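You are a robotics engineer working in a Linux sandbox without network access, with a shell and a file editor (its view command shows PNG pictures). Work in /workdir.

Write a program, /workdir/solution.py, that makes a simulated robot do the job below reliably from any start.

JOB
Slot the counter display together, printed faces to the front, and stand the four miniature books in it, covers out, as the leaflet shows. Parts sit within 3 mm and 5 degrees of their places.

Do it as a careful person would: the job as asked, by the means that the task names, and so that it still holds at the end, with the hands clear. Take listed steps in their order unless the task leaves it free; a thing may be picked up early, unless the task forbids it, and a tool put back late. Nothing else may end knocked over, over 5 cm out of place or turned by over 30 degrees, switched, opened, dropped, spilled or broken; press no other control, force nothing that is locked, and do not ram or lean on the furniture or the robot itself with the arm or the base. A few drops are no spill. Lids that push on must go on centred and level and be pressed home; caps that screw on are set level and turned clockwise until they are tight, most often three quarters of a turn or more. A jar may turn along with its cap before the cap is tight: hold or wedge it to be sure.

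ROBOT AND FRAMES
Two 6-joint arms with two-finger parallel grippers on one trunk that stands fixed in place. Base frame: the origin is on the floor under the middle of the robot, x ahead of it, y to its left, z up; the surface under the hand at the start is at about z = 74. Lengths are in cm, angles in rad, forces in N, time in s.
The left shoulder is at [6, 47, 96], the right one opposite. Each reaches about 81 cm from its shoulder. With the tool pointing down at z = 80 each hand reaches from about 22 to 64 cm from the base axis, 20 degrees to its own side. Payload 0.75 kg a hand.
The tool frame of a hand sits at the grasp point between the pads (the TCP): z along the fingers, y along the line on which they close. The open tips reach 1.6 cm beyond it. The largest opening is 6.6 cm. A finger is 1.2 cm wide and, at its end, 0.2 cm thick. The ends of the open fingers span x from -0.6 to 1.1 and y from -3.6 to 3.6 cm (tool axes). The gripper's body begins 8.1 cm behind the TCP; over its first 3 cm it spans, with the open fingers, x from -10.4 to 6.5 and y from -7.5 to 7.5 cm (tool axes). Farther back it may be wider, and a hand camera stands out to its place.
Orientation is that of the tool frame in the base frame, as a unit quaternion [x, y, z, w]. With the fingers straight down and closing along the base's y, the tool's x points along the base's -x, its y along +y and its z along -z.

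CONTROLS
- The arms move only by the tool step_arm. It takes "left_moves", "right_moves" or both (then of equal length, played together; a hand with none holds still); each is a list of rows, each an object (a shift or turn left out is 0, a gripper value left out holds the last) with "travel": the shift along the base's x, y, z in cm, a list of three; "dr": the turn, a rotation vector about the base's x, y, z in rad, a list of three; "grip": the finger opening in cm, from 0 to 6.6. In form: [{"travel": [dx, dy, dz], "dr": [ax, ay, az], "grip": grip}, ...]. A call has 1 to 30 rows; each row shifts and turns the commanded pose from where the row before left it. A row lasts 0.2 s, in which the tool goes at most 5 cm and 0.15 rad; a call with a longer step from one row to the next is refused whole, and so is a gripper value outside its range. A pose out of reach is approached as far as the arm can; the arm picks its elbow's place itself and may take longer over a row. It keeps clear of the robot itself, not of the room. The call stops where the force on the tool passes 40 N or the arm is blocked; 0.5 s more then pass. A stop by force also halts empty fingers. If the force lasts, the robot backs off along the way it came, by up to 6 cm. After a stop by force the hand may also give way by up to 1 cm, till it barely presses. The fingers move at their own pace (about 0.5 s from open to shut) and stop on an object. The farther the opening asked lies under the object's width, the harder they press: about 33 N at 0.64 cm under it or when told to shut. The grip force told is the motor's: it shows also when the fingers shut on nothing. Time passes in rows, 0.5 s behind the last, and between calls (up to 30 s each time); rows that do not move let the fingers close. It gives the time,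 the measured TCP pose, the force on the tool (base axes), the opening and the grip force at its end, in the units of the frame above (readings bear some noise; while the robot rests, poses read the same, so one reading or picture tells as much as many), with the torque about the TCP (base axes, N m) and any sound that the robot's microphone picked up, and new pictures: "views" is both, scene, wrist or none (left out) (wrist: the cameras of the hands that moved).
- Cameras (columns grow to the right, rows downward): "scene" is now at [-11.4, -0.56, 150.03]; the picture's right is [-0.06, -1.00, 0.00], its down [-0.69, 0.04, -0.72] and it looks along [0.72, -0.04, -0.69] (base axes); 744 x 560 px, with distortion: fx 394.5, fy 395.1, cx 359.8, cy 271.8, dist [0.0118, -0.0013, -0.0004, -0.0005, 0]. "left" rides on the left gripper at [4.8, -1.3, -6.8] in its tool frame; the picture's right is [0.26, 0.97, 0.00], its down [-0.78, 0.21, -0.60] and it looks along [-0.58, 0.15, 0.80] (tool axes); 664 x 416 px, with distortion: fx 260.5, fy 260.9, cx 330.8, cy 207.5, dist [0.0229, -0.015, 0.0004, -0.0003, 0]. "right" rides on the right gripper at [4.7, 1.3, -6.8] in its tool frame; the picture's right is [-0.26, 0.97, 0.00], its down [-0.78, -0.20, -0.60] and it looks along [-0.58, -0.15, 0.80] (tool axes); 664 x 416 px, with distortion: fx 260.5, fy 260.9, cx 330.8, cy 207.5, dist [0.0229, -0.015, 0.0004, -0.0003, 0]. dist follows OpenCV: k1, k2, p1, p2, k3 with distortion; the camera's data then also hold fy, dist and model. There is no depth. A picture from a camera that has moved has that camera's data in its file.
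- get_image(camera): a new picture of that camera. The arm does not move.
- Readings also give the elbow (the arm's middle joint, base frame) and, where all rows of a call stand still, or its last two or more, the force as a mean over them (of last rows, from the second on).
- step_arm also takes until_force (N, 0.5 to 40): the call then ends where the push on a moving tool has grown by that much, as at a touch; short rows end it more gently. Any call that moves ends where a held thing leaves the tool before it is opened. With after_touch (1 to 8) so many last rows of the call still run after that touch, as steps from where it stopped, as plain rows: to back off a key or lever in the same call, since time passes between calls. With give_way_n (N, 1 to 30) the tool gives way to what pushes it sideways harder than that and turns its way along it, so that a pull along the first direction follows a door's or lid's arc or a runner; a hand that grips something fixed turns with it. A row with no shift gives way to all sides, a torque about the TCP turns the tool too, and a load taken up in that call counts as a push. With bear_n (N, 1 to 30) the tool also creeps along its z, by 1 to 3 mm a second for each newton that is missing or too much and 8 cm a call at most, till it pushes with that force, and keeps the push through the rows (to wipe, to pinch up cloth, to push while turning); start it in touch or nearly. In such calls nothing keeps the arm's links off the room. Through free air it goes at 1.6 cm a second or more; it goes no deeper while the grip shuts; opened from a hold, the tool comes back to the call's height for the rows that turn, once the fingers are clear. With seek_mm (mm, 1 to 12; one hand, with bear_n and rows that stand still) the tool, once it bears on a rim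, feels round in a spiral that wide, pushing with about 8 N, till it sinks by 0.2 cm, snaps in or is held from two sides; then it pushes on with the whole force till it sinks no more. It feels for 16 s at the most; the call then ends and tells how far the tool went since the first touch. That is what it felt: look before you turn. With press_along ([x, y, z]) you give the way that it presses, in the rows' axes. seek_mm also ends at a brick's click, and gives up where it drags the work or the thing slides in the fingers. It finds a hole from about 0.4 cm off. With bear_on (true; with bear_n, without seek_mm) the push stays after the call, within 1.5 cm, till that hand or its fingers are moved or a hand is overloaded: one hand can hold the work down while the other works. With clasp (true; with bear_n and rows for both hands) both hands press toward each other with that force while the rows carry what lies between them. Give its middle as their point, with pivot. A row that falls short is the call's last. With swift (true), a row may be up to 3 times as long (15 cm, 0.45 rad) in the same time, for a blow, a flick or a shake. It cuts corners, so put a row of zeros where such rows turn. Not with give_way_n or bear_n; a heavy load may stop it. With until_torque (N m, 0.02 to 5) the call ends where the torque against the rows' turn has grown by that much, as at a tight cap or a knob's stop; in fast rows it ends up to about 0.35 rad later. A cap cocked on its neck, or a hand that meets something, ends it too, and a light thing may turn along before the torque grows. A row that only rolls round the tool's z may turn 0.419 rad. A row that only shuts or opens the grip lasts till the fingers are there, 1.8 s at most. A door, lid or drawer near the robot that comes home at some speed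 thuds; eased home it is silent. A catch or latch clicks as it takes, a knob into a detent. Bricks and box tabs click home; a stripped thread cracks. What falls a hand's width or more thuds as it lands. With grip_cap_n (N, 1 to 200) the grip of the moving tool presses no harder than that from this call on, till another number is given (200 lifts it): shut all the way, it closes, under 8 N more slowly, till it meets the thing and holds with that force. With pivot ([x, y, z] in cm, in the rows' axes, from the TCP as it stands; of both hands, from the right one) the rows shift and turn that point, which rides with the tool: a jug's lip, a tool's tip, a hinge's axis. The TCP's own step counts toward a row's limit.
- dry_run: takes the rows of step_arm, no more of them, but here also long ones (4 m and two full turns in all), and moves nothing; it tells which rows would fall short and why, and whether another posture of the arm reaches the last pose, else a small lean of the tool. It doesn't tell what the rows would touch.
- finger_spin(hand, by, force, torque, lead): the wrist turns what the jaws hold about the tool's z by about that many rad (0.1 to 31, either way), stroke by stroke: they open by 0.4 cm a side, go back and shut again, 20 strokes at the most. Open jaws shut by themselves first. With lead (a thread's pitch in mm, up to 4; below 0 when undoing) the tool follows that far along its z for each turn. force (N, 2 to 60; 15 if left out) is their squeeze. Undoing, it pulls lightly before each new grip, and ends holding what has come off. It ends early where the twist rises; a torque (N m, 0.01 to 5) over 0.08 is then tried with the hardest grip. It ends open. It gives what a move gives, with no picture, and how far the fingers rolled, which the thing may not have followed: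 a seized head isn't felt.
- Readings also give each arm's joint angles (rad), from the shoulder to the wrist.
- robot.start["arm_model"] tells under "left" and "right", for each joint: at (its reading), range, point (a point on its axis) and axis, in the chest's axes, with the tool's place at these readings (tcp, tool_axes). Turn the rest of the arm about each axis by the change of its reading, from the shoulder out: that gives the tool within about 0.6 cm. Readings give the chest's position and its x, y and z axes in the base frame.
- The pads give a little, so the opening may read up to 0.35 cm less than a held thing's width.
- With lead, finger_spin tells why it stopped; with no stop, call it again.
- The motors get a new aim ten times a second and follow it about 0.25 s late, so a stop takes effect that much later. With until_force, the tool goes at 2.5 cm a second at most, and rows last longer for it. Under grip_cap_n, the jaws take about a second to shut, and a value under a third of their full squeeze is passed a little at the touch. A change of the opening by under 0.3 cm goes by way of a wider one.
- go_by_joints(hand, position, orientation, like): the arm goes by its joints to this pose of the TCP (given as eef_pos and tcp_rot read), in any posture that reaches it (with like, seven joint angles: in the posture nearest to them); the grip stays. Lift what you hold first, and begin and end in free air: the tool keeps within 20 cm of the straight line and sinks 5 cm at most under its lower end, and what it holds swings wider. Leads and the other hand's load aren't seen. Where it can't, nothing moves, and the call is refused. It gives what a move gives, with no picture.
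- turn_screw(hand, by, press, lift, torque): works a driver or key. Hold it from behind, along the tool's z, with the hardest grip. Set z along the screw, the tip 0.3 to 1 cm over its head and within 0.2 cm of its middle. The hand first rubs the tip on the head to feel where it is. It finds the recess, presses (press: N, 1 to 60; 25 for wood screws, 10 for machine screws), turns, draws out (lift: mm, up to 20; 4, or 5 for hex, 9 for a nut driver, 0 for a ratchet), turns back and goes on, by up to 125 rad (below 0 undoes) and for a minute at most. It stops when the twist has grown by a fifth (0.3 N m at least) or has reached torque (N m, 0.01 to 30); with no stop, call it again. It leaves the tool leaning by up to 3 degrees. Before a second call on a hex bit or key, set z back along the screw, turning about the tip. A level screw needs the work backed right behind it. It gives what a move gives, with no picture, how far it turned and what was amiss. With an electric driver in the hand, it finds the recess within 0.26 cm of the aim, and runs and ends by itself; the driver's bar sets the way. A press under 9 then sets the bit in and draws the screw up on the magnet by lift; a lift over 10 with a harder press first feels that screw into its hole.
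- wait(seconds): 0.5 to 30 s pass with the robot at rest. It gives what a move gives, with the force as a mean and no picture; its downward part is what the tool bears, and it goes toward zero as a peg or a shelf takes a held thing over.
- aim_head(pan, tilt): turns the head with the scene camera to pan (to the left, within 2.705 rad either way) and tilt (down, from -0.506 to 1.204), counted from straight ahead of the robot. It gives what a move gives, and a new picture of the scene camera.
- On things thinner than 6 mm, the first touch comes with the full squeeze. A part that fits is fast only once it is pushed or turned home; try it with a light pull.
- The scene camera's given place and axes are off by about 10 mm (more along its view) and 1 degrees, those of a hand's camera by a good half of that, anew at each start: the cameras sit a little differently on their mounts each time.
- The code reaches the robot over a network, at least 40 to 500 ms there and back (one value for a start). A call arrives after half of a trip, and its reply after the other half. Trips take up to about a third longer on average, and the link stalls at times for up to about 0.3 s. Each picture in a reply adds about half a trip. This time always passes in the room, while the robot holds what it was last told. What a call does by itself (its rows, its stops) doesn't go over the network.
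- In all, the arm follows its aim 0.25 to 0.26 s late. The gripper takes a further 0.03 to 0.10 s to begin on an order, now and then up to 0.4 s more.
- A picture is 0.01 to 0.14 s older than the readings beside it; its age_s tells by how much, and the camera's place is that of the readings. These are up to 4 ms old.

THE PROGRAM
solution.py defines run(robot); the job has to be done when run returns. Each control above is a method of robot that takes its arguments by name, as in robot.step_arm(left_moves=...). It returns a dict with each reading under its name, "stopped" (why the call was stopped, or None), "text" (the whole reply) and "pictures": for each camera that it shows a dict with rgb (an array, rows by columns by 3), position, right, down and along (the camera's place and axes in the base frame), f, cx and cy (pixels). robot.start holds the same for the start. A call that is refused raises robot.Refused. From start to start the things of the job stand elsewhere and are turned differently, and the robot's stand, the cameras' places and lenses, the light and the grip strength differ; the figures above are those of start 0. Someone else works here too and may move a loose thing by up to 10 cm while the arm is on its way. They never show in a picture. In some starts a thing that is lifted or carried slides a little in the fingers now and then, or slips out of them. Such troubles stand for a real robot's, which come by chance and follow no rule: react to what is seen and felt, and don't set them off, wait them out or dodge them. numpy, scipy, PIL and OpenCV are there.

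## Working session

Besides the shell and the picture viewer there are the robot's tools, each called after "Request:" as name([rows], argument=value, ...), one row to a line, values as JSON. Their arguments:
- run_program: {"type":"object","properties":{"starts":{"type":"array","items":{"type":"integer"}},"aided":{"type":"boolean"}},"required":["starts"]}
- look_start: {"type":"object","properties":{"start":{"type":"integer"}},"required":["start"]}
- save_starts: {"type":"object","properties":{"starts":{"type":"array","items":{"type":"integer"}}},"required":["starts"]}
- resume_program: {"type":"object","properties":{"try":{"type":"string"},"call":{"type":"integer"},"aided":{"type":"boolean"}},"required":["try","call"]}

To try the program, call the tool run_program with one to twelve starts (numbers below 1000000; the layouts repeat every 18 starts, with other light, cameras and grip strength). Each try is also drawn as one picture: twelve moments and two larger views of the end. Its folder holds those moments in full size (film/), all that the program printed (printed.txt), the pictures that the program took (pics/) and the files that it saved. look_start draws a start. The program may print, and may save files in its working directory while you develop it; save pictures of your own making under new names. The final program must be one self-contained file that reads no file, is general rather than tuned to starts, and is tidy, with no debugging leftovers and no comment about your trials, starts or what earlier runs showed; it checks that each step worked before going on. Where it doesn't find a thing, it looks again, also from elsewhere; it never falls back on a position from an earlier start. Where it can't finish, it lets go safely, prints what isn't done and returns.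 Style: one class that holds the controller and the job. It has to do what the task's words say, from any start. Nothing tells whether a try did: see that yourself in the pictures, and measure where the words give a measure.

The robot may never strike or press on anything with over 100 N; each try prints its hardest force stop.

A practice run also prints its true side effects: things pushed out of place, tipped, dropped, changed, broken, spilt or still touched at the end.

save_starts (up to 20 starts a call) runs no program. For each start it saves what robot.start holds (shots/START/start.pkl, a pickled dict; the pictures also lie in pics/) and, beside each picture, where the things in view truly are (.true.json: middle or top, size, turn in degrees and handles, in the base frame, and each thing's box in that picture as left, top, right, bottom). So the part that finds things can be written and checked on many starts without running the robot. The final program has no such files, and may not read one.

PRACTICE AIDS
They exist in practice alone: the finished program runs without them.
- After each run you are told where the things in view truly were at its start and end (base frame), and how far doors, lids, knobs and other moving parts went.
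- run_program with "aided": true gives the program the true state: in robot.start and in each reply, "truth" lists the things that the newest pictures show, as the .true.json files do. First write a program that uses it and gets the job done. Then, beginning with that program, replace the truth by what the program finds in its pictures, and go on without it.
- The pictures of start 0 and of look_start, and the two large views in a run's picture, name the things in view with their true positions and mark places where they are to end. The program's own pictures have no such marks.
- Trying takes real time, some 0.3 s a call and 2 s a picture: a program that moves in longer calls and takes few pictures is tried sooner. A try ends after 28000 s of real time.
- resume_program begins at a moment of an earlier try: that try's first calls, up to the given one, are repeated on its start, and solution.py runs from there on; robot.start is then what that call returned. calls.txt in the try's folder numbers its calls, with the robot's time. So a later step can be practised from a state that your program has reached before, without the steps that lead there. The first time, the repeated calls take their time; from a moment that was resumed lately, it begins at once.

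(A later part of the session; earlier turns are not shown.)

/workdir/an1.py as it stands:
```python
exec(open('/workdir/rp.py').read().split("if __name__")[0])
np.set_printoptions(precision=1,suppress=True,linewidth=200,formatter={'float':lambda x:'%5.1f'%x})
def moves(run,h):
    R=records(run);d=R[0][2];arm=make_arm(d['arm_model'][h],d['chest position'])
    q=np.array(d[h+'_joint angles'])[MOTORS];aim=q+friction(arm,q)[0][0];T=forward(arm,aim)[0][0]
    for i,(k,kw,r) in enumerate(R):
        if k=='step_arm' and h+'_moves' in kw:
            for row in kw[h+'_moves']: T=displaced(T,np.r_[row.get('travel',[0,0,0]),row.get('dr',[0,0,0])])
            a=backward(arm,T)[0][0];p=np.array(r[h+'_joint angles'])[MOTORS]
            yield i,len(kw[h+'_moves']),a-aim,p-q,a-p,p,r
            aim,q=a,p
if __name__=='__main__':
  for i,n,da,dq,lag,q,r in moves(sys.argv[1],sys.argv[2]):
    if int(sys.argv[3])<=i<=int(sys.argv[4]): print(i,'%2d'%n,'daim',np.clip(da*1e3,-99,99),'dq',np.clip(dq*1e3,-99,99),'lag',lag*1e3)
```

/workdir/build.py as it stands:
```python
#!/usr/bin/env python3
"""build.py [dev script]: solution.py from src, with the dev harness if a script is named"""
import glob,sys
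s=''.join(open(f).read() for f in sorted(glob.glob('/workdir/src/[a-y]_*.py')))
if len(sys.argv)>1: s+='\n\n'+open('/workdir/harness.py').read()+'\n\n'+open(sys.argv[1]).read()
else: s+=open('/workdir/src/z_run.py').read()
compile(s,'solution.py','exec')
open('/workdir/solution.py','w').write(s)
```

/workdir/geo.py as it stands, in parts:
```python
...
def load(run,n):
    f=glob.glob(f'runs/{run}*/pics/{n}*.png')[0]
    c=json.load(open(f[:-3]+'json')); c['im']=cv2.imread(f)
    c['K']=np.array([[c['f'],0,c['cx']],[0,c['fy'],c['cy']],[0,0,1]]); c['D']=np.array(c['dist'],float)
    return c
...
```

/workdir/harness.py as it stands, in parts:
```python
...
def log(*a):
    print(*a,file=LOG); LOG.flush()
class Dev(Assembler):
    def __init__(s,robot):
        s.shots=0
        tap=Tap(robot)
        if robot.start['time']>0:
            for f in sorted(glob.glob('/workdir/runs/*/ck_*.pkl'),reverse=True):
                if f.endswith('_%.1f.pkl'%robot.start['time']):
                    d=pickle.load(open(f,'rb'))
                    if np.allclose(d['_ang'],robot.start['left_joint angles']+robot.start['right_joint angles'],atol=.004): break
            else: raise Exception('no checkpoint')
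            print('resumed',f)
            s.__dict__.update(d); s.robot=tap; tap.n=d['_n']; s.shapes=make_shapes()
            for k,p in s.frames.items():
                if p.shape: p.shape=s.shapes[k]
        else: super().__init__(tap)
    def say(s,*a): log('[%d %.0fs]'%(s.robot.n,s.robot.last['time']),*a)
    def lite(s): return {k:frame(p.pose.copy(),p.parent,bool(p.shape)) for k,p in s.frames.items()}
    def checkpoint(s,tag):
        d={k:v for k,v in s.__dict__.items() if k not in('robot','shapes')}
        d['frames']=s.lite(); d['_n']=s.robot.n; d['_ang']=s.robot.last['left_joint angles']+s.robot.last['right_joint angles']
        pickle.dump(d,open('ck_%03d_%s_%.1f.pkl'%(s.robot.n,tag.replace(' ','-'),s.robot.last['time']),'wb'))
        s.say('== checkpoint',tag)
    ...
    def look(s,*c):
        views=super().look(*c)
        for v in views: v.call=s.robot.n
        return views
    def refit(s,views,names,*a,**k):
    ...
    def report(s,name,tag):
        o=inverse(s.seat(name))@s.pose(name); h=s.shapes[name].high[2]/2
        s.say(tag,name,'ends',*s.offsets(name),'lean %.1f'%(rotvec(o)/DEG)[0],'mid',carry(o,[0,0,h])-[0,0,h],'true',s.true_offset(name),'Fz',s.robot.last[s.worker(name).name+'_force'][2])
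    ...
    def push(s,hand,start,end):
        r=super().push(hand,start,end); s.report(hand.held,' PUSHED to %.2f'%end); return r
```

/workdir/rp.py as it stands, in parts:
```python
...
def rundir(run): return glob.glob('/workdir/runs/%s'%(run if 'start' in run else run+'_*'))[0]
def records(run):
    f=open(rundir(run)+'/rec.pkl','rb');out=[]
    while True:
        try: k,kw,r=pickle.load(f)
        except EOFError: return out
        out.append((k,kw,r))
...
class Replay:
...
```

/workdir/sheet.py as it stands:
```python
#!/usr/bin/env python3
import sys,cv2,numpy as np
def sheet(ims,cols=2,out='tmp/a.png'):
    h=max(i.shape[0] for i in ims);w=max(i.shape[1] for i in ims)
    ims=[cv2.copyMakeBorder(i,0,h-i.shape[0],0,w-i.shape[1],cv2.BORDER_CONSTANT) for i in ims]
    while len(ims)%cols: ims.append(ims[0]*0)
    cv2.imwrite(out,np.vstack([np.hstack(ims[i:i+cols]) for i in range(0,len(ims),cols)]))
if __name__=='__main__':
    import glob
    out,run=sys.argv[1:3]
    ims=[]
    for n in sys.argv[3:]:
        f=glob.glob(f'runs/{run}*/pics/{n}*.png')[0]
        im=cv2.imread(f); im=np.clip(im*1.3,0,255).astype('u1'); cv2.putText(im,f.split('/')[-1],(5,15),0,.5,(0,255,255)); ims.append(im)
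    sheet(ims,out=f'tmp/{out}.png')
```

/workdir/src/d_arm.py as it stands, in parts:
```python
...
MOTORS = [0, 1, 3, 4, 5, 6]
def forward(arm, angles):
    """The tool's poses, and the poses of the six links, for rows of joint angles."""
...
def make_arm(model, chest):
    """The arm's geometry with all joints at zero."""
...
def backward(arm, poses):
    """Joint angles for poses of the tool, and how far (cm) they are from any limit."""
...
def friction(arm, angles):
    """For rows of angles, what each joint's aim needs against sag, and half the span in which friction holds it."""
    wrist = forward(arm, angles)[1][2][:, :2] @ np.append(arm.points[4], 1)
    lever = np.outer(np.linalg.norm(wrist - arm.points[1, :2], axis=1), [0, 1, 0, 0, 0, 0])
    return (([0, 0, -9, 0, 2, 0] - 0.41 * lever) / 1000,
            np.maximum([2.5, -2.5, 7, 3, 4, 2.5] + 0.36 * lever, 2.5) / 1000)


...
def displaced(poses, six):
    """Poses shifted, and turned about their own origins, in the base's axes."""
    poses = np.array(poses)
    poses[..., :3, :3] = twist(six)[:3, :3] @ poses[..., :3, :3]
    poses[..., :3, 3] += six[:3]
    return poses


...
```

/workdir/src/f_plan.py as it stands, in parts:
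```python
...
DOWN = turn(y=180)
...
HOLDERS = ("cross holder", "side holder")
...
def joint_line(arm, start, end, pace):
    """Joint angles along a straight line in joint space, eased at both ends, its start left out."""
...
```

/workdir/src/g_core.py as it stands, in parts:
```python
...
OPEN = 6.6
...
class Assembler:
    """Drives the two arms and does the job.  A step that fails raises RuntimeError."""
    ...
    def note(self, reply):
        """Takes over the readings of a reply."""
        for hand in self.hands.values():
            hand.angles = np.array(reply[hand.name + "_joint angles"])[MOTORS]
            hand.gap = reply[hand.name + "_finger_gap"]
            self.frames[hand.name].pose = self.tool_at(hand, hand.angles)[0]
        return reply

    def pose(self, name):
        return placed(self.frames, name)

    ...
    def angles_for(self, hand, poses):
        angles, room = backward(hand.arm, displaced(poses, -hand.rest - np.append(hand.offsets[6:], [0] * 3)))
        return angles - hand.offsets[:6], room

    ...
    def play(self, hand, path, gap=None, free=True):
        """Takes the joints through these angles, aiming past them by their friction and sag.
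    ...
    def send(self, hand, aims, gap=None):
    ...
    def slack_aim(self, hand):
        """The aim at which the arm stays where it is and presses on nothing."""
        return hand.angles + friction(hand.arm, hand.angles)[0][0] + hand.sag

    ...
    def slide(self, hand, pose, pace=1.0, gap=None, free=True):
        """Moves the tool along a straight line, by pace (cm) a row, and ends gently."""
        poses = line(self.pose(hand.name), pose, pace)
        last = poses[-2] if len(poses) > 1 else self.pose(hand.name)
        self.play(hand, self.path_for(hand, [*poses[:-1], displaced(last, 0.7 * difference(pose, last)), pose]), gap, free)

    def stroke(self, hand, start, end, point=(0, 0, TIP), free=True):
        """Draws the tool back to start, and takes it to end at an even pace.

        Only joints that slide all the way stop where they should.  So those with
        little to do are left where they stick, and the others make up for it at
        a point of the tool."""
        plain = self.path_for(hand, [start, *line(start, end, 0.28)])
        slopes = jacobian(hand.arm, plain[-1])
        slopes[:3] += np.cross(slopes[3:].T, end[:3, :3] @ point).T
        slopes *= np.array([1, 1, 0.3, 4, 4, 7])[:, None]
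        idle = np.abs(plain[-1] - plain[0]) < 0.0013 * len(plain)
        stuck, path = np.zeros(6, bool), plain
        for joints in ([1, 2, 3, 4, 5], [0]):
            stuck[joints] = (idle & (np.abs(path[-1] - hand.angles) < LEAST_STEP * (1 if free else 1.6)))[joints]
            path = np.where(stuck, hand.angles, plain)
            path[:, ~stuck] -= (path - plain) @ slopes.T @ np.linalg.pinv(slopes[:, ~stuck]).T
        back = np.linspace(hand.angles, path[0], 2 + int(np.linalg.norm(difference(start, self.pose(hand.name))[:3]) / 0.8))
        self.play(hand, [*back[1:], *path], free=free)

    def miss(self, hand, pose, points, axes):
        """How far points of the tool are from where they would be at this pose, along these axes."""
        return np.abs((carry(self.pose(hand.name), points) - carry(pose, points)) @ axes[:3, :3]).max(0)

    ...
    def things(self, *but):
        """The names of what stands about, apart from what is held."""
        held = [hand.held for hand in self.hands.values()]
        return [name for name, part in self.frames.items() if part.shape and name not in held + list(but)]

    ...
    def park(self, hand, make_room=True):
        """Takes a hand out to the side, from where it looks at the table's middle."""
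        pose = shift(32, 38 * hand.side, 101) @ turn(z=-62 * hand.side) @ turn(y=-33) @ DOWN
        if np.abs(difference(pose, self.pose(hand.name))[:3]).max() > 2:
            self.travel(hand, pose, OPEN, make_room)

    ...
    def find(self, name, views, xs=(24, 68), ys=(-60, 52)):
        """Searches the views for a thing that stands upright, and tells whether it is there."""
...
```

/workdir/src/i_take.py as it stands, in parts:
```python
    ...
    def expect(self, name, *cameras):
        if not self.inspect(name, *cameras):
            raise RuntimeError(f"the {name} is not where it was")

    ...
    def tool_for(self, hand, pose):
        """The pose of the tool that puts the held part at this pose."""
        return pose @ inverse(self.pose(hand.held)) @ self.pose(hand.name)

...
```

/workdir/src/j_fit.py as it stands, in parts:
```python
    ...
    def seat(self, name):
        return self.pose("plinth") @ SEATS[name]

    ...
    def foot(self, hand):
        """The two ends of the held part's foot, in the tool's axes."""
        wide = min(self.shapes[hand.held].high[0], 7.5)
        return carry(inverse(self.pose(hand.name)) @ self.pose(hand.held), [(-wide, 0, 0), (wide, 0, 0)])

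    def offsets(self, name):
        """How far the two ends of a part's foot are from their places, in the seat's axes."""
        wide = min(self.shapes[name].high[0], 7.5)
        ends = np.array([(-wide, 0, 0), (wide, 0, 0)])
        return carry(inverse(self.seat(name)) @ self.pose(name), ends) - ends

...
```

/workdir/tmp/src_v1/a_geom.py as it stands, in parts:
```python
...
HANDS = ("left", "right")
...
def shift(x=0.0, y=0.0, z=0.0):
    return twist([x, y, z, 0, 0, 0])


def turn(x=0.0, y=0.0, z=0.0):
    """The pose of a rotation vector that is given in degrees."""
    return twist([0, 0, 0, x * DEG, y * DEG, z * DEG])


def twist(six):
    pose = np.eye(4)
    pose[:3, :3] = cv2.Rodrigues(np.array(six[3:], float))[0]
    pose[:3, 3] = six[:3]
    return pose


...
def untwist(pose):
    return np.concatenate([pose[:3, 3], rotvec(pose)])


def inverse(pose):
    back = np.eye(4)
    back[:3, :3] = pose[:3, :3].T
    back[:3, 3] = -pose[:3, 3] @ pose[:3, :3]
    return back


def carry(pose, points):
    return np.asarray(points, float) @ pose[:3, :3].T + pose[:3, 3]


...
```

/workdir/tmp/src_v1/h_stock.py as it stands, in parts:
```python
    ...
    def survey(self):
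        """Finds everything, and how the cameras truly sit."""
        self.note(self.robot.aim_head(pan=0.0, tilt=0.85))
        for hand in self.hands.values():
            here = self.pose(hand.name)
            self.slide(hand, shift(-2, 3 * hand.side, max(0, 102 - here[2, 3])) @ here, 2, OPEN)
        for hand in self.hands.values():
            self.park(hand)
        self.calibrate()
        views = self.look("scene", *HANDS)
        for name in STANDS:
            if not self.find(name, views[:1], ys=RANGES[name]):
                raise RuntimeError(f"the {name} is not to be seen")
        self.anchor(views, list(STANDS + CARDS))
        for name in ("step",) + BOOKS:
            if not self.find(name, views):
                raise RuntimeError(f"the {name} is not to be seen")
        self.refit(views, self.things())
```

```bash
cd /workdir; cat > tmp/k.py <<'EOF'
__name__='x'
exec(open('/workdir/an1.py').read())
run,h='013_start6','left'
R=records(run);d=R[0][2];arm=make_arm(d['arm_model'][h],d['chest position'])
q=np.array(d[h+'_joint angles'])[MOTORS];aim=q+friction(arm,q)[0][0];T=forward(arm,aim)[0][0]
for i,(k,kw,r) in enumerate(R):
    if k=='step_arm' and h+'_moves' in kw:
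        A=[]
        for row in kw[h+'_moves']: T=displaced(T,np.r_[row.get('travel',[0,0,0]),row.get('dr',[0,0,0])]); A.append(backward(arm,T)[0][0])
        p=np.array(r[h+'_joint angles'])[MOTORS]
        if i in (78,79,80,87,88,89,90):
            A=(np.array(A)-p)*1e3
            print(i,'q',p.round(2).tolist(),'t',r['time']-t)
            for j in (1,2,4): print('   j%d from %5.1f aims'%(j,(q-p)[j]*1e3),A[:,j])
        q=p
    t=r.get('time',0)
EOF
python3 tmp/k.py; cat d3.py | head -30
```

```text
78 q [1.16, 0.89, 0.81, -0.18, 1.03, 0.48] t 185.5
   j1 from   2.0 aims [-74.9 -74.9 -41.3 -35.5 -33.6 -31.5 -29.4 -27.2]
   j2 from -56.0 aims [  0.4   0.4   5.3  10.0  14.6  19.1  23.3  27.4]
   j4 from  52.0 aims [ 15.2  15.2   8.8   2.4  -3.9 -10.1 -16.3 -22.3]
79 q [1.16, 0.88, 0.84, -0.18, 1.0, 0.48] t 2.5
   j1 from  16.0 aims [-66.4 -90.1 -90.1 -49.3 -43.7 -38.0 -32.2 -26.3 -20.3]
   j2 from -26.0 aims [  8.1  30.1  30.1  13.5  10.7   7.6   4.4   0.9  -2.8]
   j4 from  24.0 aims [  4.4  -5.1  -5.1  -5.5  -5.8  -6.0  -6.0  -5.6  -4.6]
80 q [1.16, 0.89, 0.82, -0.18, 1.03, 0.48] t 2.4000000000000057
   j1 from -11.0 aims [-78.5 -89.1 -89.1 -48.1 -42.5 -36.8 -31.0 -25.1 -19.1]
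   j2 from  21.0 aims [ 16.6  14.6  14.6  12.0   9.2   6.1   2.9  -0.6  -4.3]
   j4 from -22.0 aims [-12.9  -1.7  -1.7  -3.8  -5.3  -6.1  -6.3  -5.9  -4.9]
87 q [1.16, 0.87, 0.86, -0.18, 0.98, 0.48] t 2.5
   j1 from  15.0 aims [-58.2 -71.7 -71.7 -39.9 -32.7 -30.9 -28.9 -26.9 -24.8]
   j2 from -25.0 aims [-11.7 -10.6 -10.6  -5.4  -0.3   4.6   9.3  13.9  18.4]
   j4 from  14.0 aims [ 23.8  35.7  35.7  21.1  14.4   7.9   1.4  -5.0 -11.4]
88 q [1.16, 0.86, 0.86, -0.17, 0.98, 0.48] t 2.5
   j1 from   6.0 aims [-71.7 -89.3 -89.3 -48.6 -43.0 -37.3 -31.5 -25.6 -19.5]
   j2 from   0.0 aims [ 24.9  37.6  37.6  21.0  18.1  15.0  11.7   8.2   4.5]
   j4 from   2.0 aims [ -8.7  -9.4  -9.4  -9.7  -9.9 -10.0  -9.9  -9.1  -7.8]
89 q [1.16, 0.88, 0.84, -0.17, 1.0, 0.48] t 2.4000000000000057
   j1 from -16.0 aims [-82.7 -92.5 -92.5 -51.7 -46.1 -40.4 -34.6 -28.6 -22.6]
   j2 from  21.0 aims [ 35.9  38.6  38.6  21.9  19.1  16.0  12.7   9.2   5.5]
   j4 from -21.0 aims [-14.6  -6.1  -6.1  -7.8  -8.9  -9.4  -9.2  -8.5  -7.1]
90 q [1.16, 0.87, 0.86, -0.18, 0.99, 0.48] t 2.5
   j1 from  10.0 aims [-65.6 -83.4 -83.4 -42.5 -37.0 -31.3 -25.4 -19.5 -13.5]
   j2 from -17.0 aims [  8.4  21.6  21.6   4.9   2.1  -1.0  -4.3  -7.8 -11.5]
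   j4 from  10.0 aims [ -2.1  -4.1  -4.1  -4.5  -4.7  -4.8  -4.6  -3.9  -2.5]
def run(robot):
    a=Dev(robot); rng=np.random.default_rng(1); out=[]
    for h in a.hands.values():
        here=a.pose(h.name); a.slide(h,shift(-2,3*h.side,max(0,104-here[2,3]))@here,2,OPEN); a.park(h)
    B=np.array([5,20,14,5,7,6])/1000; S=np.array([0,-24,-4,0,0,0])/1000
    for h in a.hands.values():
        q0=a.angles_for(h,shift(36,-2*h.side,97)@turn(z=-50*h.side)@turn(y=-20)@DOWN)[0][0]
        a.play(h,joint_line(h.arm,h.angles,q0,3))
        profiles={'1':[1],'2':[.5,1],'4':[.25,.5,.75,1],'12':np.arange(1,13)/12,'ease':[.35,.65,.85,.96,1],'jump+slow':[.6,.66,.72,.78,.84,.9,.95,1]}
        for name,p in profiles.items():
            for i in range(7):
                sg=np.array([1,1,1,1,-1,1]); q=q0+S+rng.uniform(-.004,.004,6)
                far=q-sg*(B+.025); end=q+sg*B
                a.send(h,[h.aim,(h.aim+far)/2,far,far]+[far+(end-far)*u for u in p]); out.append((h.name,name,q,h.aim-h.angles))
        for i in range(7):
            q=q0+S+rng.uniform(-.004,.004,6)
            a.send(h,[h.aim]+[q+(-1)**k*B*u for k,u in enumerate(np.linspace(2.2,.5,16))]+[q]); out.append((h.name,'dither',q,h.aim-h.angles))
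        for x,y,z,t in((30,40,101,0),(40,30,101,0),(50,30,101,0),(58,30,100,20),(34,10,101,0),(30,20,112,40),(36,-8,101,35),(24,30,101,0),(45,45,100,45)):
            q=a.angles_for(h,shift(x,y*h.side,z)@turn(z=np.arctan2(y-47,x-6)/DEG*h.side)@turn(y=-t)@DOWN)[0][0]
            a.play(h,joint_line(h.arm,h.angles,q,3))
            for sg in(1,-1):
                far=q-sg*.06
                a.send(h,[h.aim,(h.aim+far)/2,far,far]+[far+(q+S+sg*B-far)*u for u in(.25,.5,.75,.92,1)]); out.append((h.name,sg,h.angles,h.aim-h.angles))
        a.park(h)
    pickle.dump(out,open('out.pkl','wb'))
```

```bash
cd /workdir; python3 - <<'EOF'
p='src/g_core.py'; s=open(p).read()
s=s.replace('''            path[:, ~stuck] -= (path - plain) @ slopes.T @ np.linalg.pinv(slopes[:, ~stuck]).T
''','''            live = slopes[:, ~stuck]
            path[:, ~stuck] -= (path - plain) @ slopes.T @ live @ np.linalg.inv(live.T @ live + 60 * np.eye(live.shape[1]))
''')
s=s.replace('''    def miss(self''','''    def wiggle(self, hand, point, radius):
        """Swings a point of the tool twice round a level circle by the wrist alone, while the arm keeps its push."""
        tool = forward(hand.arm, hand.aim)[0][0]
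        wrist = carry(tool @ inverse(hand.arm.tool), hand.arm.points[4])
        lever = carry(tool, point) - wrist
        phases = np.arange(10) * 2 * np.pi / 5
        turns = np.cross([0, 0, 1], np.c_[np.cos(phases), np.sin(phases), 0 * phases]) * radius / lever[2]
        poses = [shift(*wrist) @ twist([0, 0, 0, *by]) @ shift(*-wrist) @ tool for by in turns]
        self.send(hand, [hand.aim, *backward(hand.arm, poses)[0], hand.aim])

    def miss(self''')
open(p,'w').write(s)
EOF
cat > d4.py <<'EOF'
def run(robot):
    a=Dev(robot); name='right side'; hand=a.hands['left']; gate=1.4
    a.stroke=lambda *x,**k: Assembler.stroke(a,*x,**k)
    def pos(): return a.offsets(name).mean(0)
    try:
        for mode,dx,dy in (('w',.15,0),('w',.35,0),('w',-.35,0),('w',0,.3),('w',0,-.3),('s',.35,0),('s',0,.3)):
            def T(h): return a.tool_for(hand,a.seat(name)@shift(dx,dy,h))
            a.slide(hand,T(gate+2)); a.stroke(hand,T(gate+2),T(gate+.5),a.foot(hand).mean(0)); a.expect(name,*HANDS)
            a.stroke(hand,T(gate+2),T(gate-.6),a.foot(hand).mean(0),free=False)
            a.say(mode,dx,dy,'landed',pos(),a.robot.last['left_force'])
            if mode=='w':
                for r in (.25,.4,.6,.9):
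                    if pos()[2]<gate-.35: break
                    a.wiggle(hand,a.foot(hand).mean(0),r); a.say('     r',r,pos(),a.robot.last['left_force'])
            else:
                t=a.robot.last['time']
                r=a.note(a.robot.step_arm(left_moves=[{}]*3,bear_n=4,seek_mm=5,press_along=[0,0,-1])); hand.aim=a.slack_aim(hand)
                a.say('     seek',pos(),r['time']-t,r['left_force'],[l for l in r['text'].split('\n') if not l.startswith(('left_','right_','chest','head','time'))])
            P=a.pose('plinth'); a.note(a.robot.wait(seconds=.5)); a.expect(name,*HANDS); a.report(name,' end'); a.say('     plinth moved',untwist(inverse(P)@a.pose('plinth'))[[0,1,5]]*[1,1,57])
            a.slide(hand,shift(z=2)@a.pose('left'),.5,free=False)
    except Exception as e: log(traceback.format_exc()); print(repr(e))
EOF
./build.py d4.py; grep -n "^ *7[5-9]" runs/013_start6/calls.txt | cut -c1-120; head -3 runs/013_start6/calls.txt | cut -c1-200
```

```text
75:75 179.4 s step_arm
76:76 180.5 s get_image
77:77 180.8 s get_image
78:78 185.5 s step_arm
79:79 188.0 s step_arm
1 1.5 s aim_head
2 2.9 s step_arm
3 4.1 s step_arm
```

Request:
resume_program(try="013_start6", call=77, aided=true)

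```text
start 6: the program crashed; ended at 179 s after 0 calls; force stops 0; side effects: display side is still touched; picture: runs/014_start6/film.png
truly, at the start (base frame, cm): display plinth middle [53.1, -3.4, 75.0], turned -61.0 degrees; side panel middle [51.6, 26.9, 82.5], turned -95.0 degrees; side panel middle [50.9, 19.9, 82.5], turned -95.0 degrees; front lip middle [35.3, -32.1, 76.6], turned -89.0 degrees; middle panel middle [55.1, -31.7, 79.2], turned -89.0 degrees; back panel middle [60.9, -31.6, 83.3], turned -89.0 degrees; card step middle [30.3, -41.4, 77.0], turned 89.0 degrees; header sign middle [48.8, -31.8, 78.8], turned -89.0 degrees; red miniature book middle [40.4, 20.1, 78.9], turned 175.0 degrees; green miniature book middle [34.8, 30.1, 78.9], turned 175.0 degrees; yellow miniature book middle [41.3, 29.4, 78.9], turned 175.0 degrees; blue miniature book middle [35.1, 18.7, 78.9], turned -180.0 degrees; cross panel holder middle [48.3, -31.8, 75.0], turned -89.0 degrees; side panel holder middle [45.3, 24.3, 75.1], turned -95.0 degrees
truly, at the end (base frame, cm): display plinth middle [40.3, -5.2, 75.0], turned -117.0 degrees; side panel middle [31.2, -11.0, 85.6], turned -133.0 degrees; side panel middle [47.4, 5.7, 75.5], turned 64.0 degrees; front lip middle [35.3, -32.1, 76.6], turned -89.0 degrees; middle panel middle [55.1, -31.7, 79.2], turned -89.0 degrees; back panel middle [60.9, -31.6, 83.3], turned -89.0 degrees; card step middle [30.3, -41.4, 77.0], turned 89.0 degrees; header sign middle [48.8, -31.8, 78.8], turned -89.0 degrees; red miniature book middle [40.4, 20.1, 78.9], turned 175.0 degrees; green miniature book middle [34.8, 30.1, 78.9], turned 175.0 degrees; yellow miniature book middle [41.3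, 29.4, 78.9], turned 175.0 degrees; blue miniature book middle [35.1, 18.7, 78.9], turned -180.0 degrees; cross panel holder middle [48.3, -31.8, 75.0], turned -89.0 degrees; side panel holder middle [45.3, 24.3, 75.1], turned -95.0 degrees
Traceback (most recent call last):
  File "solution.py", line 1727, in run
    a=Dev(robot); name='right side'; hand=a.hands['left']; gate=1.4
  File "solution.py", line 1658, in __init__
    else: raise Exception('no checkpoint')
          ^^^^^^^^^^^^^^^^^^^^^^^^^^^^^^^^
Exception: no checkpoint
```

View /workdir/runs/014_start6/film.png

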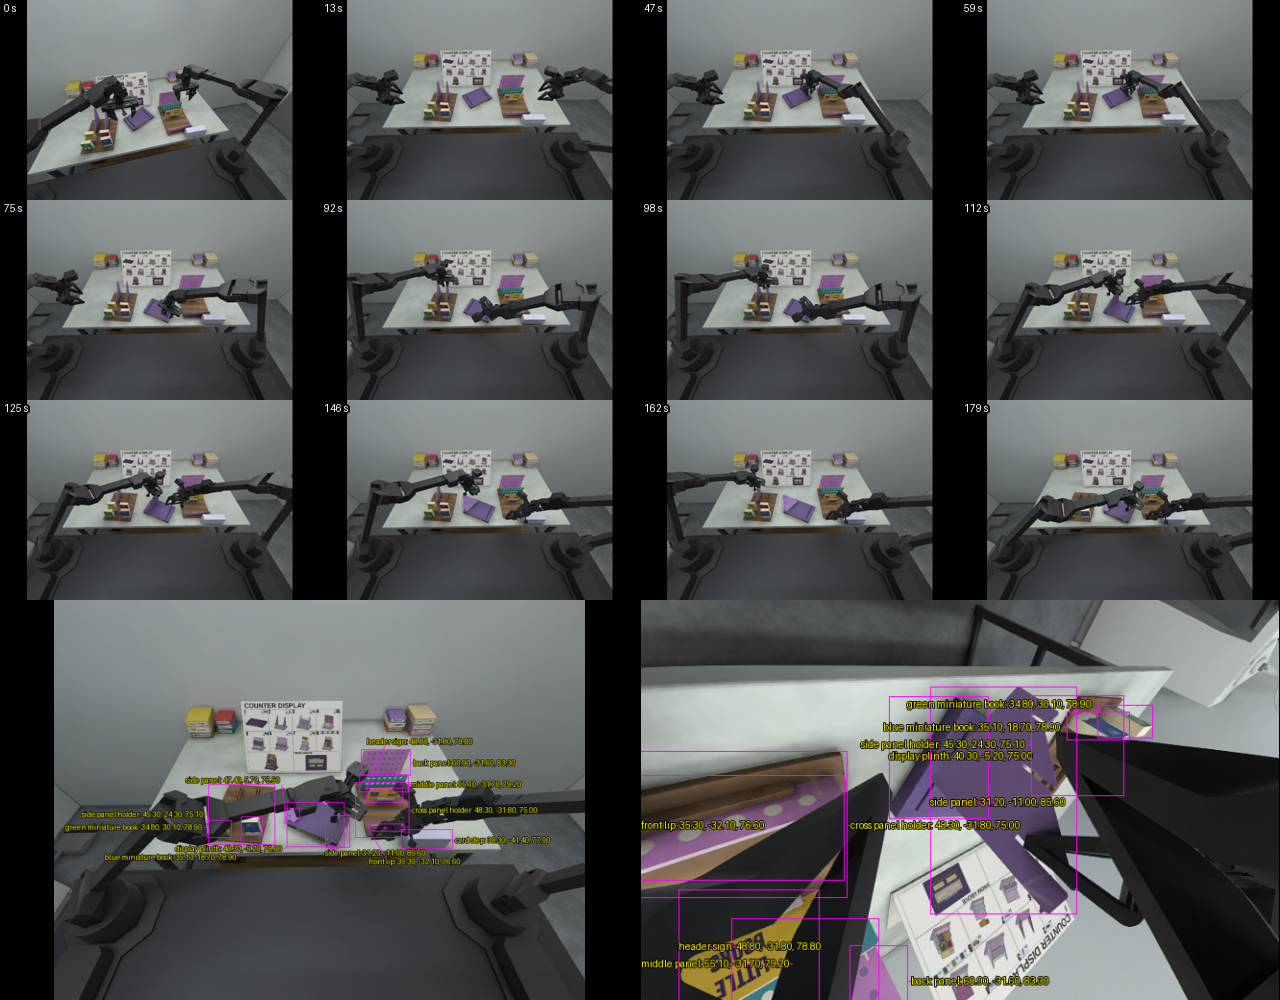

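```bash
cd /workdir; ls runs/014_start6; sed -n '1,30p' runs/013_start6/calls.txt | tr '\n' ';' | cut -c1-900; echo; head -30 runs/014_start6/calls.txt | tr '\n' ';' | cut -c1-900
```

```text
calls.txt
film
film.png
log.txt
pics
printed.txt
rec.pkl
solution.py
1 1.5 s aim_head;2 2.9 s step_arm;3 4.1 s step_arm;4 8.1 s step_arm;5 11.4 s step_arm;6 11.7 s get_image;7 12.2 s get_image;8 12.7 s get_image;9 13.0 s get_image;10 13.3 s get_image;11 41.6 s step_arm;12 41.7 s get_image;13 42.0 s get_image;14 46.7 s step_arm;15 46.8 s get_image;16 47.1 s get_image;17 51.5 s step_arm;18 54.0 s step_arm;19 56.4 s step_arm;20 59.1 s step_arm;21 62.4 s step_arm;22 63.4 s step_arm;23 70.1 s step_arm;24 71.4 s step_arm;25 72.2 s step_arm;26 73.3 s step_arm;27 75.4 s step_arm;28 75.5 s get_image;29 75.8 s get_image;30 84.6 s step_arm;

1 1.5 s aim_head;2 2.9 s step_arm;3 4.1 s step_arm;4 8.1 s step_arm;5 11.4 s step_arm;6 11.6 s get_image;7 12.1 s get_image;8 12.6 s get_image;9 12.9 s get_image;10 13.2 s get_image;11 41.5 s step_arm;12 41.6 s get_image;13 41.9 s get_image;14 46.5 s step_arm;15 46.7 s get_image;16 47.0 s get_image;17 51.3 s step_arm;18 53.8 s step_arm;19 56.2 s step_arm;20 58.9 s step_arm;21 62.1 s step_arm;22 63.1 s step_arm;23 69.4 s step_arm;24 70.6 s step_arm;25 71.4 s step_arm;26 72.5 s step_arm;27 74.6 s step_arm;28 74.7 s get_image;29 75.0 s get_image;30 83.7 s step_arm;
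```

```bash
cd /workdir; cat >> src/h_stock.py <<'EOF'

    def take_stock(self):
        """Stands back, and searches anew for whatever is no longer where it was."""
        for hand in self.hands.values():
            if not hand.held:
                self.park(hand)
        views = self.look("scene", *HANDS)
        names = sorted(self.things(), key=lambda name: name not in HOLDERS)
        result = self.refit(views, names)
        for name in names:
            if self.frames[name].parent is None and result.count[name] >= 10 and not result.shown(name):
                x, y = self.pose(name)[:2, 3]
                if not (self.find(name, views, (x - 12, x + 12), (y - 12, y + 12)) or self.find(name, views)):
                    raise RuntimeError(f"the {name} is not to be seen")
                self.refit(views, [name] + [other for other in names if other != name])
EOF
python3 - <<'EOF'
p='/workdir/harness.py'; s=open(p).read()
a=s.index("            for f in sorted(glob"); b=s.index("            print('resumed',f)")
s=s[:a]+'''            ang=np.array(robot.start['left_joint angles']+robot.start['right_joint angles'])
            near=[f for f in glob.glob('/workdir/runs/*/ck_*.pkl') if abs(float(f.split('_')[-1][:-4])/robot.start['time']-1)<.05]
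            f=min(near,key=lambda f:np.abs(pickle.load(open(f,'rb'))['_ang']-ang).max()); d=pickle.load(open(f,'rb'))
'''+s[b:]
s=s.replace("                if p.shape: p.shape=s.shapes[k]\n","                if p.shape: p.shape=s.shapes[k]\n            s.note(robot.start)\n")
s+='''    def retry(s,f,*a):
        for i in range(3):
            try: return f(*a)
            except RuntimeError as e:
                s.say('!! TROUBLE',e)
                if any(h.held for h in s.hands.values()): raise
                s.take_stock()
        raise RuntimeError('gave up')
'''
open(p,'w').write(s)
p='/workdir/d4.py'; s=open(p).read()
s=s.replace("name='right side'","name='left side'").replace("    try:\n","    try:\n        a.survey(); a.retry(a.set_plinth); a.retry(a.fetch,name); a.checkpoint('over')\n")
open(p,'w').write(s)
EOF
./build.py d4.py
```

```text
(no output)
```

Request:
run_program(starts=[0,6], aided=true)

```text
start 0: the program ran to its end; ended at 188 s after 72 calls; force stops 0; side effects: display side is still touched; picture: runs/015_start0/film.png
truly, at the start (base frame, cm): display plinth middle [55.6, 0.5, 75.0], turned 172.0 degrees; side panel middle [54.1, 24.6, 82.5], turned -95.0 degrees; side panel middle [53.4, 17.7, 82.5], turned -95.0 degrees; front lip middle [35.5, -30.0, 76.6], turned -87.0 degrees; middle panel middle [55.2, -28.8, 79.2], turned -87.0 degrees; back panel middle [61.0, -28.5, 83.3], turned -87.0 degrees; card step middle [35.7, -1.2, 77.0], turned -29.0 degrees; header sign middle [49.0, -29.2, 78.8], turned -87.0 degrees; red miniature book middle [42.9, 17.8, 78.9], turned 175.0 degrees; green miniature book middle [38.9, 27.4, 78.9], turned -19.0 degrees; yellow miniature book middle [43.8, 27.2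, 78.9], turned 175.0 degrees; blue miniature book middle [36.4, 18.5, 78.9], turned 175.0 degrees; side panel holder middle [47.8, 22.1, 75.1], turned -95.0 degrees; cross panel holder middle [48.5, -29.3, 75.0], turned -87.0 degrees; counter display leaflet middle [77.5, -3.0, 87.3], turned -90.0 degrees
truly, at the end (base frame, cm): display plinth middle [35.9, -5.5, 75.0], turned -135.0 degrees; side panel middle [54.1, 24.6, 82.5], turned -95.0 degrees; side panel middle [41.6, -0.3, 85.7], turned -135.0 degrees; front lip middle [35.5, -30.0, 76.6], turned -87.0 degrees; middle panel middle [55.2, -28.8, 79.2], turned -87.0 degrees; back panel middle [61.0, -28.5, 83.3], turned -87.0 degrees; card step middle [42.3, -29.4, 77.8], turned 94.0 degrees; header sign middle [49.0, -29.2, 78.8], turned -87.0 degrees; red miniature book middle [42.9, 17.8, 78.9], turned 175.0 degrees; green miniature book middle [38.9, 27.4, 78.9], turned -19.0 degrees; yellow miniature book middle [43.8, 27.2, 78.9], turned 175.0 degrees; blue miniature book middle [36.4, 18.5, 78.9], turned 175.0 degrees; cross panel holder middle [48.5, -29.3, 75.0], turned -87.0 degrees; side panel holder middle [47.8, 22.1, 75.1], turned -95.0 degrees; counter display leaflet middle [77.5, -3.0, 87.3], turned -90.0 degrees
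AttributeError("Can't get local object 'run.<locals>.<lambda>'")

start 6: the program ran to its end; ended at 97 s after 39 calls; force stops 0; side effects: display side is still touched; picture: runs/015_start6/film.png
truly, at the start (base frame, cm): display plinth middle [53.1, -3.4, 75.0], turned -61.0 degrees; side panel middle [51.6, 26.9, 82.5], turned -95.0 degrees; side panel middle [50.9, 19.9, 82.5], turned -95.0 degrees; front lip middle [35.3, -32.1, 76.6], turned -89.0 degrees; middle panel middle [55.1, -31.7, 79.2], turned -89.0 degrees; back panel middle [60.9, -31.6, 83.3], turned -89.0 degrees; card step middle [30.3, -41.4, 77.0], turned 89.0 degrees; header sign middle [48.8, -31.8, 78.8], turned -89.0 degrees; red miniature book middle [40.4, 20.1, 78.9], turned 175.0 degrees; green miniature book middle [34.8, 30.1, 78.9], turned 175.0 degrees; yellow miniature book middle [41.3, 29.4, 78.9], turned 175.0 degrees; blue miniature book middle [35.1, 18.7, 78.9], turned -180.0 degrees; cross panel holder middle [48.3, -31.8, 75.0], turned -89.0 degrees; side panel holder middle [45.3, 24.3, 75.1], turned -95.0 degrees
truly, at the end (base frame, cm): display plinth middle [36.5, -5.9, 75.0], turned -135.0 degrees; side panel middle [51.6, 26.9, 82.5], turned -95.0 degrees; side panel middle [42.7, -1.5, 85.5], turned -135.0 degrees; front lip middle [35.3, -32.1, 76.6], turned -89.0 degrees; middle panel middle [55.1, -31.7, 79.2], turned -89.0 degrees; back panel middle [60.9, -31.6, 83.3], turned -89.0 degrees; card step middle [30.3, -41.4, 77.0], turned 89.0 degrees; header sign middle [48.8, -31.8, 78.8], turned -89.0 degrees; red miniature book middle [40.4, 20.1, 78.9], turned 175.0 degrees; green miniature book middle [34.8, 30.1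, 78.9], turned 175.0 degrees; yellow miniature book middle [41.3, 29.4, 78.9], turned 175.0 degrees; blue miniature book middle [35.1, 18.7, 78.9], turned -180.0 degrees; cross panel holder middle [48.3, -31.8, 75.0], turned -89.0 degrees; side panel holder middle [45.3, 24.3, 75.1], turned -95.0 degrees; counter display leaflet middle [76.3, 5.1, 87.3], turned -90.0 degrees
AttributeError("Can't get local object 'run.<locals>.<lambda>'")
```

```bash
cd /workdir; for s in 0 6; do ./lg 015_start$s "checkpoint over" | grep -v "fit#" | sed -e 's/left side ends.*lean/lean/'; grep " r 0\.\|seek\|plinth moved" runs/015_start$s/log.txt >/dev/null; done | head -0; cat > lg2 <<'EOF'
#!/bin/bash
sed -n "/${2:-.}/,\$p" runs/$1*/log.txt | grep -vE '^  File|^    |^Traceback' | sed -e 's/  */ /g; s/\[ /[/g; s/ \]/]/g; s/\([ \[-]\)0\./\1./g; s/-\. /0 /g; s/ \. / 0 /g' | cut -c1-${W:-210}
EOF
chmod +x lg2; grep -h TROUBLE runs/015*/log.txt; for s in 0 6; do W=260 ./lg2 015_start$s "checkpoint over" | grep -v "fit#" | sed -e 's/left side ends.*lean/lean/; s/^\[[0-9]* [0-9]*s\]//'; done
```

```text
(no output)
```

```bash
cd /workdir; sed -i "s/^    a.stroke=lambda.*/    pass/; s/a.survey(); a.retry(a.set_plinth); a.retry(a.fetch,name); a.checkpoint('over')/if robot.start['time']==0: a.survey(); a.retry(a.set_plinth); a.retry(a.fetch,name); a.checkpoint('over')/" d4.py; ./build.py d4.py; rm runs/015*/ck_*; cat > tmp/k.py <<'EOF'
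__name__='x'
exec(open('/workdir/rp.py').read())
a=Dev(Replay(sys.argv[1])); a.survey(); a.retry(a.set_plinth); a.retry(a.fetch,'left side'); a.checkpoint('over')
os.system('mv ck_* '+rundir(sys.argv[1]))
EOF
time python3 tmp/k.py 015_start6; ls runs/015_start6/ck*
```

```text
runs/015_start6/ck_039_over_96.0.pkl
real	0m37.799s
user	0m46.073s
sys	0m0.458s
```

Request:
resume_program(try="015_start6", call=39, aided=true)

```text
start 6: the program ran to its end; ended at 263 s after 78 calls; force stops 0; side effects: display side is still touched; picture: runs/016_start6/film.png
truly, at the start (base frame, cm): display plinth middle [53.1, -3.4, 75.0], turned -61.0 degrees; side panel middle [51.6, 26.9, 82.5], turned -95.0 degrees; side panel middle [50.9, 19.9, 82.5], turned -95.0 degrees; front lip middle [35.3, -32.1, 76.6], turned -89.0 degrees; middle panel middle [55.1, -31.7, 79.2], turned -89.0 degrees; back panel middle [60.9, -31.6, 83.3], turned -89.0 degrees; card step middle [30.3, -41.4, 77.0], turned 89.0 degrees; header sign middle [48.8, -31.8, 78.8], turned -89.0 degrees; red miniature book middle [40.4, 20.1, 78.9], turned 175.0 degrees; green miniature book middle [34.8, 30.1, 78.9], turned 175.0 degrees; yellow miniature book middle [41.3, 29.4, 78.9], turned 175.0 degrees; blue miniature book middle [35.1, 18.7, 78.9], turned -180.0 degrees; cross panel holder middle [48.3, -31.8, 75.0], turned -89.0 degrees; side panel holder middle [45.3, 24.3, 75.1], turned -95.0 degrees
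truly, at the end (base frame, cm): display plinth middle [36.2, -5.4, 75.0], turned -133.0 degrees; side panel middle [51.6, 26.9, 82.5], turned -95.0 degrees; side panel middle [41.7, -0.1, 83.3], turned -133.0 degrees; front lip middle [35.3, -32.1, 76.6], turned -89.0 degrees; middle panel middle [55.1, -31.7, 79.2], turned -89.0 degrees; back panel middle [60.9, -31.6, 83.3], turned -89.0 degrees; card step middle [30.3, -41.4, 77.0], turned 89.0 degrees; header sign middle [48.8, -31.8, 78.8], turned -89.0 degrees; red miniature book middle [40.4, 20.1, 78.9], turned 175.0 degrees; green miniature book middle [34.8, 30.1, 78.9], turned 175.0 degrees; yellow miniature book middle [41.3, 29.4, 78.9], turned 175.0 degrees; blue miniature book middle [35.1, 18.7, 78.9], turned -180.0 degrees; side panel holder middle [45.3, 24.3, 75.1], turned -95.0 degrees; cross panel holder middle [48.3, -31.8, 75.0], turned -89.0 degrees; counter display leaflet middle [76.3, 5.1, 87.3], turned -90.0 degrees
resumed /workdir/runs/015_start6/ck_039_over_96.0.pkl
```

```bash
cd /workdir; W=260 ./lg2 016 | grep -v "fit#\|stroke\|THRUST" | sed -e 's/left side ends.*lean/lean/; s/^\[[0-9]* [0-9]*s\]//'
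```

```text
 w .15 0 landed [.08 -.04 1.21] [-1.5, 2.4, 6.8]
 r .25 [.05 -.1 .58] [-1.7, 2.0, .1]
 end lean -.1 mid [.06 .02 .64] true [.07 -.08 .6] yaw 0 tilt 1 Fz -.6
 plinth moved [-.06 -.04 .15]
 w .35 0 landed [.63 .07 1.28] [-.2, 1.0, 11.0]
 r .25 [.6 .08 1.25] [-3.1, 3.7, 5.4]
 r .4 [.55 -.06 1.19] [-1.0, .4, 9.8]
 r .6 [.67 0 1.04] [-.7, 1.1, 4.3]
 end lean -.2 mid [.95 0 .88] true [.92 -.08 .8] yaw 0 tilt 7 Fz 6.1
 plinth moved [-.03 .02 .08]
 w -.35 0 landed [-.12 -.07 1.06] [3.2, -2.0, 1.2]
 r .25 [-.15 -.08 .8] [1.4, -.5, 1.4]
 end lean .6 mid [-.09 -.07 .66] true [-.01 0 .6] yaw -1 tilt 1 Fz 1.4
 plinth moved [. -.06 .23]
 w 0 .3 landed [.16 .24 1.4] [1.6, -2.8, 2.7]
 r .25 [.24 .26 1.43] [-.9, 2.2, 1.1]
 r .4 [.07 .37 1.5] [-1.1, 1.5, -.6]
 r .6 [.41 .33 1.45] [2.9, -4.6, 3.1]
 r .9 [.46 .2 1.51] [.2, -.9, -.3]
 end lean -.1 mid [.11 .37 1.51] true [.14 .42 1.5] yaw 0 tilt 1 Fz -.2
 plinth moved [-.01 0 -.01]
 w 0 -.3 landed [.37 -.3 1.43] [4.4, -5.0, 6.5]
 r .25 [.47 -.25 1.44] [.4, -.7, 6.3]
 r .4 [.41 -.26 1.43] [-1.3, .6, 1.2]
 r .6 [.29 -.06 1.12] [3.5, -2.6, 2.4]
 r .9 [.43 -.14 1.28] [-.1, 1.3, .0]
 end lean -.5 mid [.08 .05 1.29] true [.13 -.01 1.3] yaw 0 tilt 2 Fz -.2
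 plinth moved [.01 .01 -.09]
 s .35 0 landed [.71 -.01 1.4] [-.2, .5, 7.9]
 seek [.87 -.29 .94] 16.80000000000001 [-6.0, 8.4, 7.3] ["left joints allow a turn about the tool's z of: [3.142, -2.793]", 'the left tool went since the first touch: [-.39, -.04, -.45]']
 end lean 1.0 mid [.9 -.16 .82] true [.98 -.16 .8] yaw 0 tilt 8 Fz 6.5
 plinth moved [.02 .02 .04]
 s 0 .3 landed [-.14 .18 .41] [1.3, -1.1, 1.6]
 seek [.49 .45 .1] 17.69999999999999 [-6.2, 5.3, 4.9] ["left joints allow a turn about the tool's z of: [3.142, -2.793]", 'the left tool went since the first touch: [.57, -.17, .18]']
 end lean -.8 mid [.59 .14 .46] true [.69 .12 .4] yaw -1 tilt 5 Fz 5.7
 plinth moved [-.1 -.21 .88]
```

```bash
cd /workdir; cat > d3.py <<'EOF'
def run(robot):
    a=Dev(robot); rng=np.random.default_rng(1); out=[]
    for h in a.hands.values():
        here=a.pose(h.name); a.slide(h,shift(-2,3*h.side,max(0,104-here[2,3]))@here,2,OPEN); a.park(h)
    M=np.array([1,0,0,0,1,1.])
    for h in a.hands.values():
        q0=a.angles_for(h,shift(35,-6*h.side,97)@turn(z=-50*h.side)@turn(y=-20)@DOWN)[0][0]
        a.play(h,joint_line(h.arm,h.angles,q0,3))
        for name,E,p in (('direct',0,[1]),('e10r1',.010,[0,1]),('e10r3',.010,[0,.4,.8,1]),('e16r2',.016,[0,0,.5,1]),('e16r4',.016,[0,0,.25,.5,.75,1])):
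            for i in range(8):
                q=h.angles.copy(); t=np.where(M,q0+rng.uniform(-.005,.005,6),q); sag=h.sag.copy()
                a.play(h,[t-M*E*(1-u)*[.6,1,1,1,1,1] for u in p],free=False); out.append((h.name,name,t-q,h.angles-t))
            for d in (.016,-.016):
                q=h.angles.copy(); t=q+[0,d,0,0,0,0]
                a.play(h,np.linspace(q,t,4)[1:],free=False); out.append((h.name,'j1',t-q,h.angles-t))
        a.park(h)
    pickle.dump(out,open('out.pkl','wb'))
EOF
./build.py d3.py
```

```text
(no output)
```

Request:
run_program(starts=[1,7], aided=true)

```text
start 1: the program ran to its end; ended at 176 s after 108 calls; force stops 0; side effects: none; picture: runs/017_start1/film.png
truly, at the start (base frame, cm): display plinth middle [56.9, 3.0, 75.0], turned 85.0 degrees; side panel middle [57.2, 30.4, 82.5], turned -96.0 degrees; side panel middle [56.5, 23.4, 82.5], turned -96.0 degrees; front lip middle [39.5, -21.4, 76.6], turned -90.0 degrees; middle panel middle [59.3, -21.3, 79.2], turned -90.0 degrees; back panel middle [65.1, -21.2, 83.3], turned -90.0 degrees; card step middle [46.0, -21.4, 77.8], turned -90.0 degrees; header sign middle [53.0, -21.3, 78.8], turned -90.0 degrees; red miniature book middle [46.0, 23.7, 78.9], turned 174.0 degrees; green miniature book middle [40.5, 33.7, 78.9], turned 174.0 degrees; yellow miniature book middle [46.9, 33.0, 78.9], turned 174.0 degrees; blue miniature book middle [39.5, 24.4, 78.9], turned 174.0 degrees; cross panel holder middle [52.5, -21.3, 75.0], turned -90.0 degrees; side panel holder middle [50.9, 27.9, 75.1], turned -96.0 degrees
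truly, at the end (base frame, cm): display plinth middle [56.9, 3.0, 75.0], turned 85.0 degrees; side panel middle [57.2, 30.4, 82.5], turned -96.0 degrees; side panel middle [56.5, 23.4, 82.5], turned -96.0 degrees; front lip middle [39.5, -21.4, 76.6], turned -90.0 degrees; middle panel middle [59.3, -21.3, 79.2], turned -90.0 degrees; back panel middle [65.1, -21.2, 83.3], turned -90.0 degrees; card step middle [46.0, -21.4, 77.8], turned -90.0 degrees; header sign middle [53.0, -21.3, 78.8], turned -90.0 degrees; red miniature book middle [46.0, 23.7, 78.9], turned 174.0 degrees; green miniature book middle [40.5, 33.7, 78.9], turned 174.0 degrees; yellow miniature book middle [46.9, 33.0, 78.9], turned 174.0 degrees; blue miniature book middle [39.5, 24.4, 78.9], turned 174.0 degrees; side panel holder middle [50.9, 27.9, 75.1], turned -96.0 degrees; cross panel holder middle [52.5, -21.3, 75.0], turned -90.0 degrees

start 7: the program ran to its end; ended at 159 s after 108 calls; force stops 0; side effects: none; picture: runs/017_start7/film.png
truly, at the start (base frame, cm): display plinth middle [49.1, -9.2, 75.0], turned -114.0 degrees; side panel middle [47.6, 22.2, 82.5], turned -93.0 degrees; side panel middle [47.3, 15.2, 82.5], turned -93.0 degrees; front lip middle [29.6, -38.8, 76.6], turned -80.0 degrees; middle panel middle [49.0, -35.3, 79.2], turned -80.0 degrees; back panel middle [54.7, -34.3, 83.3], turned -80.0 degrees; card step middle [32.2, -9.2, 77.0], turned -84.0 degrees; header sign middle [42.8, -36.4, 78.8], turned -80.0 degrees; red miniature book middle [36.7, 14.9, 78.9], turned 177.0 degrees; green miniature book middle [30.7, 24.6, 78.9], turned 177.0 degrees; yellow miniature book middle [37.2, 24.3, 78.9], turned 177.0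 degrees; blue miniature book middle [30.2, 15.2, 78.9], turned 177.0 degrees; side panel holder middle [41.5, 19.3, 75.1], turned -93.0 degrees; cross panel holder middle [42.3, -36.5, 75.0], turned -80.0 degrees; counter display leaflet middle [72.7, -6.2, 87.3], turned -87.0 degrees
truly, at the end (base frame, cm): display plinth middle [49.1, -9.2, 75.0], turned -114.0 degrees; side panel middle [47.6, 22.2, 82.5], turned -93.0 degrees; side panel middle [47.3, 15.2, 82.5], turned -93.0 degrees; front lip middle [29.6, -38.8, 76.6], turned -80.0 degrees; middle panel middle [49.0, -35.3, 79.2], turned -80.0 degrees; back panel middle [54.7, -34.3, 83.3], turned -80.0 degrees; card step middle [32.2, -9.2, 77.0], turned -84.0 degrees; header sign middle [42.8, -36.4, 78.8], turned -80.0 degrees; red miniature book middle [36.7, 14.9, 78.9], turned 177.0 degrees; green miniature book middle [30.7, 24.6, 78.9], turned 177.0 degrees; yellow miniature book middle [37.2, 24.3, 78.9], turned 177.0 degrees; blue miniature book middle [30.2, 15.2, 78.9], turned 177.0 degrees; cross panel holder middle [42.3, -36.5, 75.0], turned -80.0 degrees; side panel holder middle [41.5, 19.3, 75.1], turned -93.0 degrees
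```

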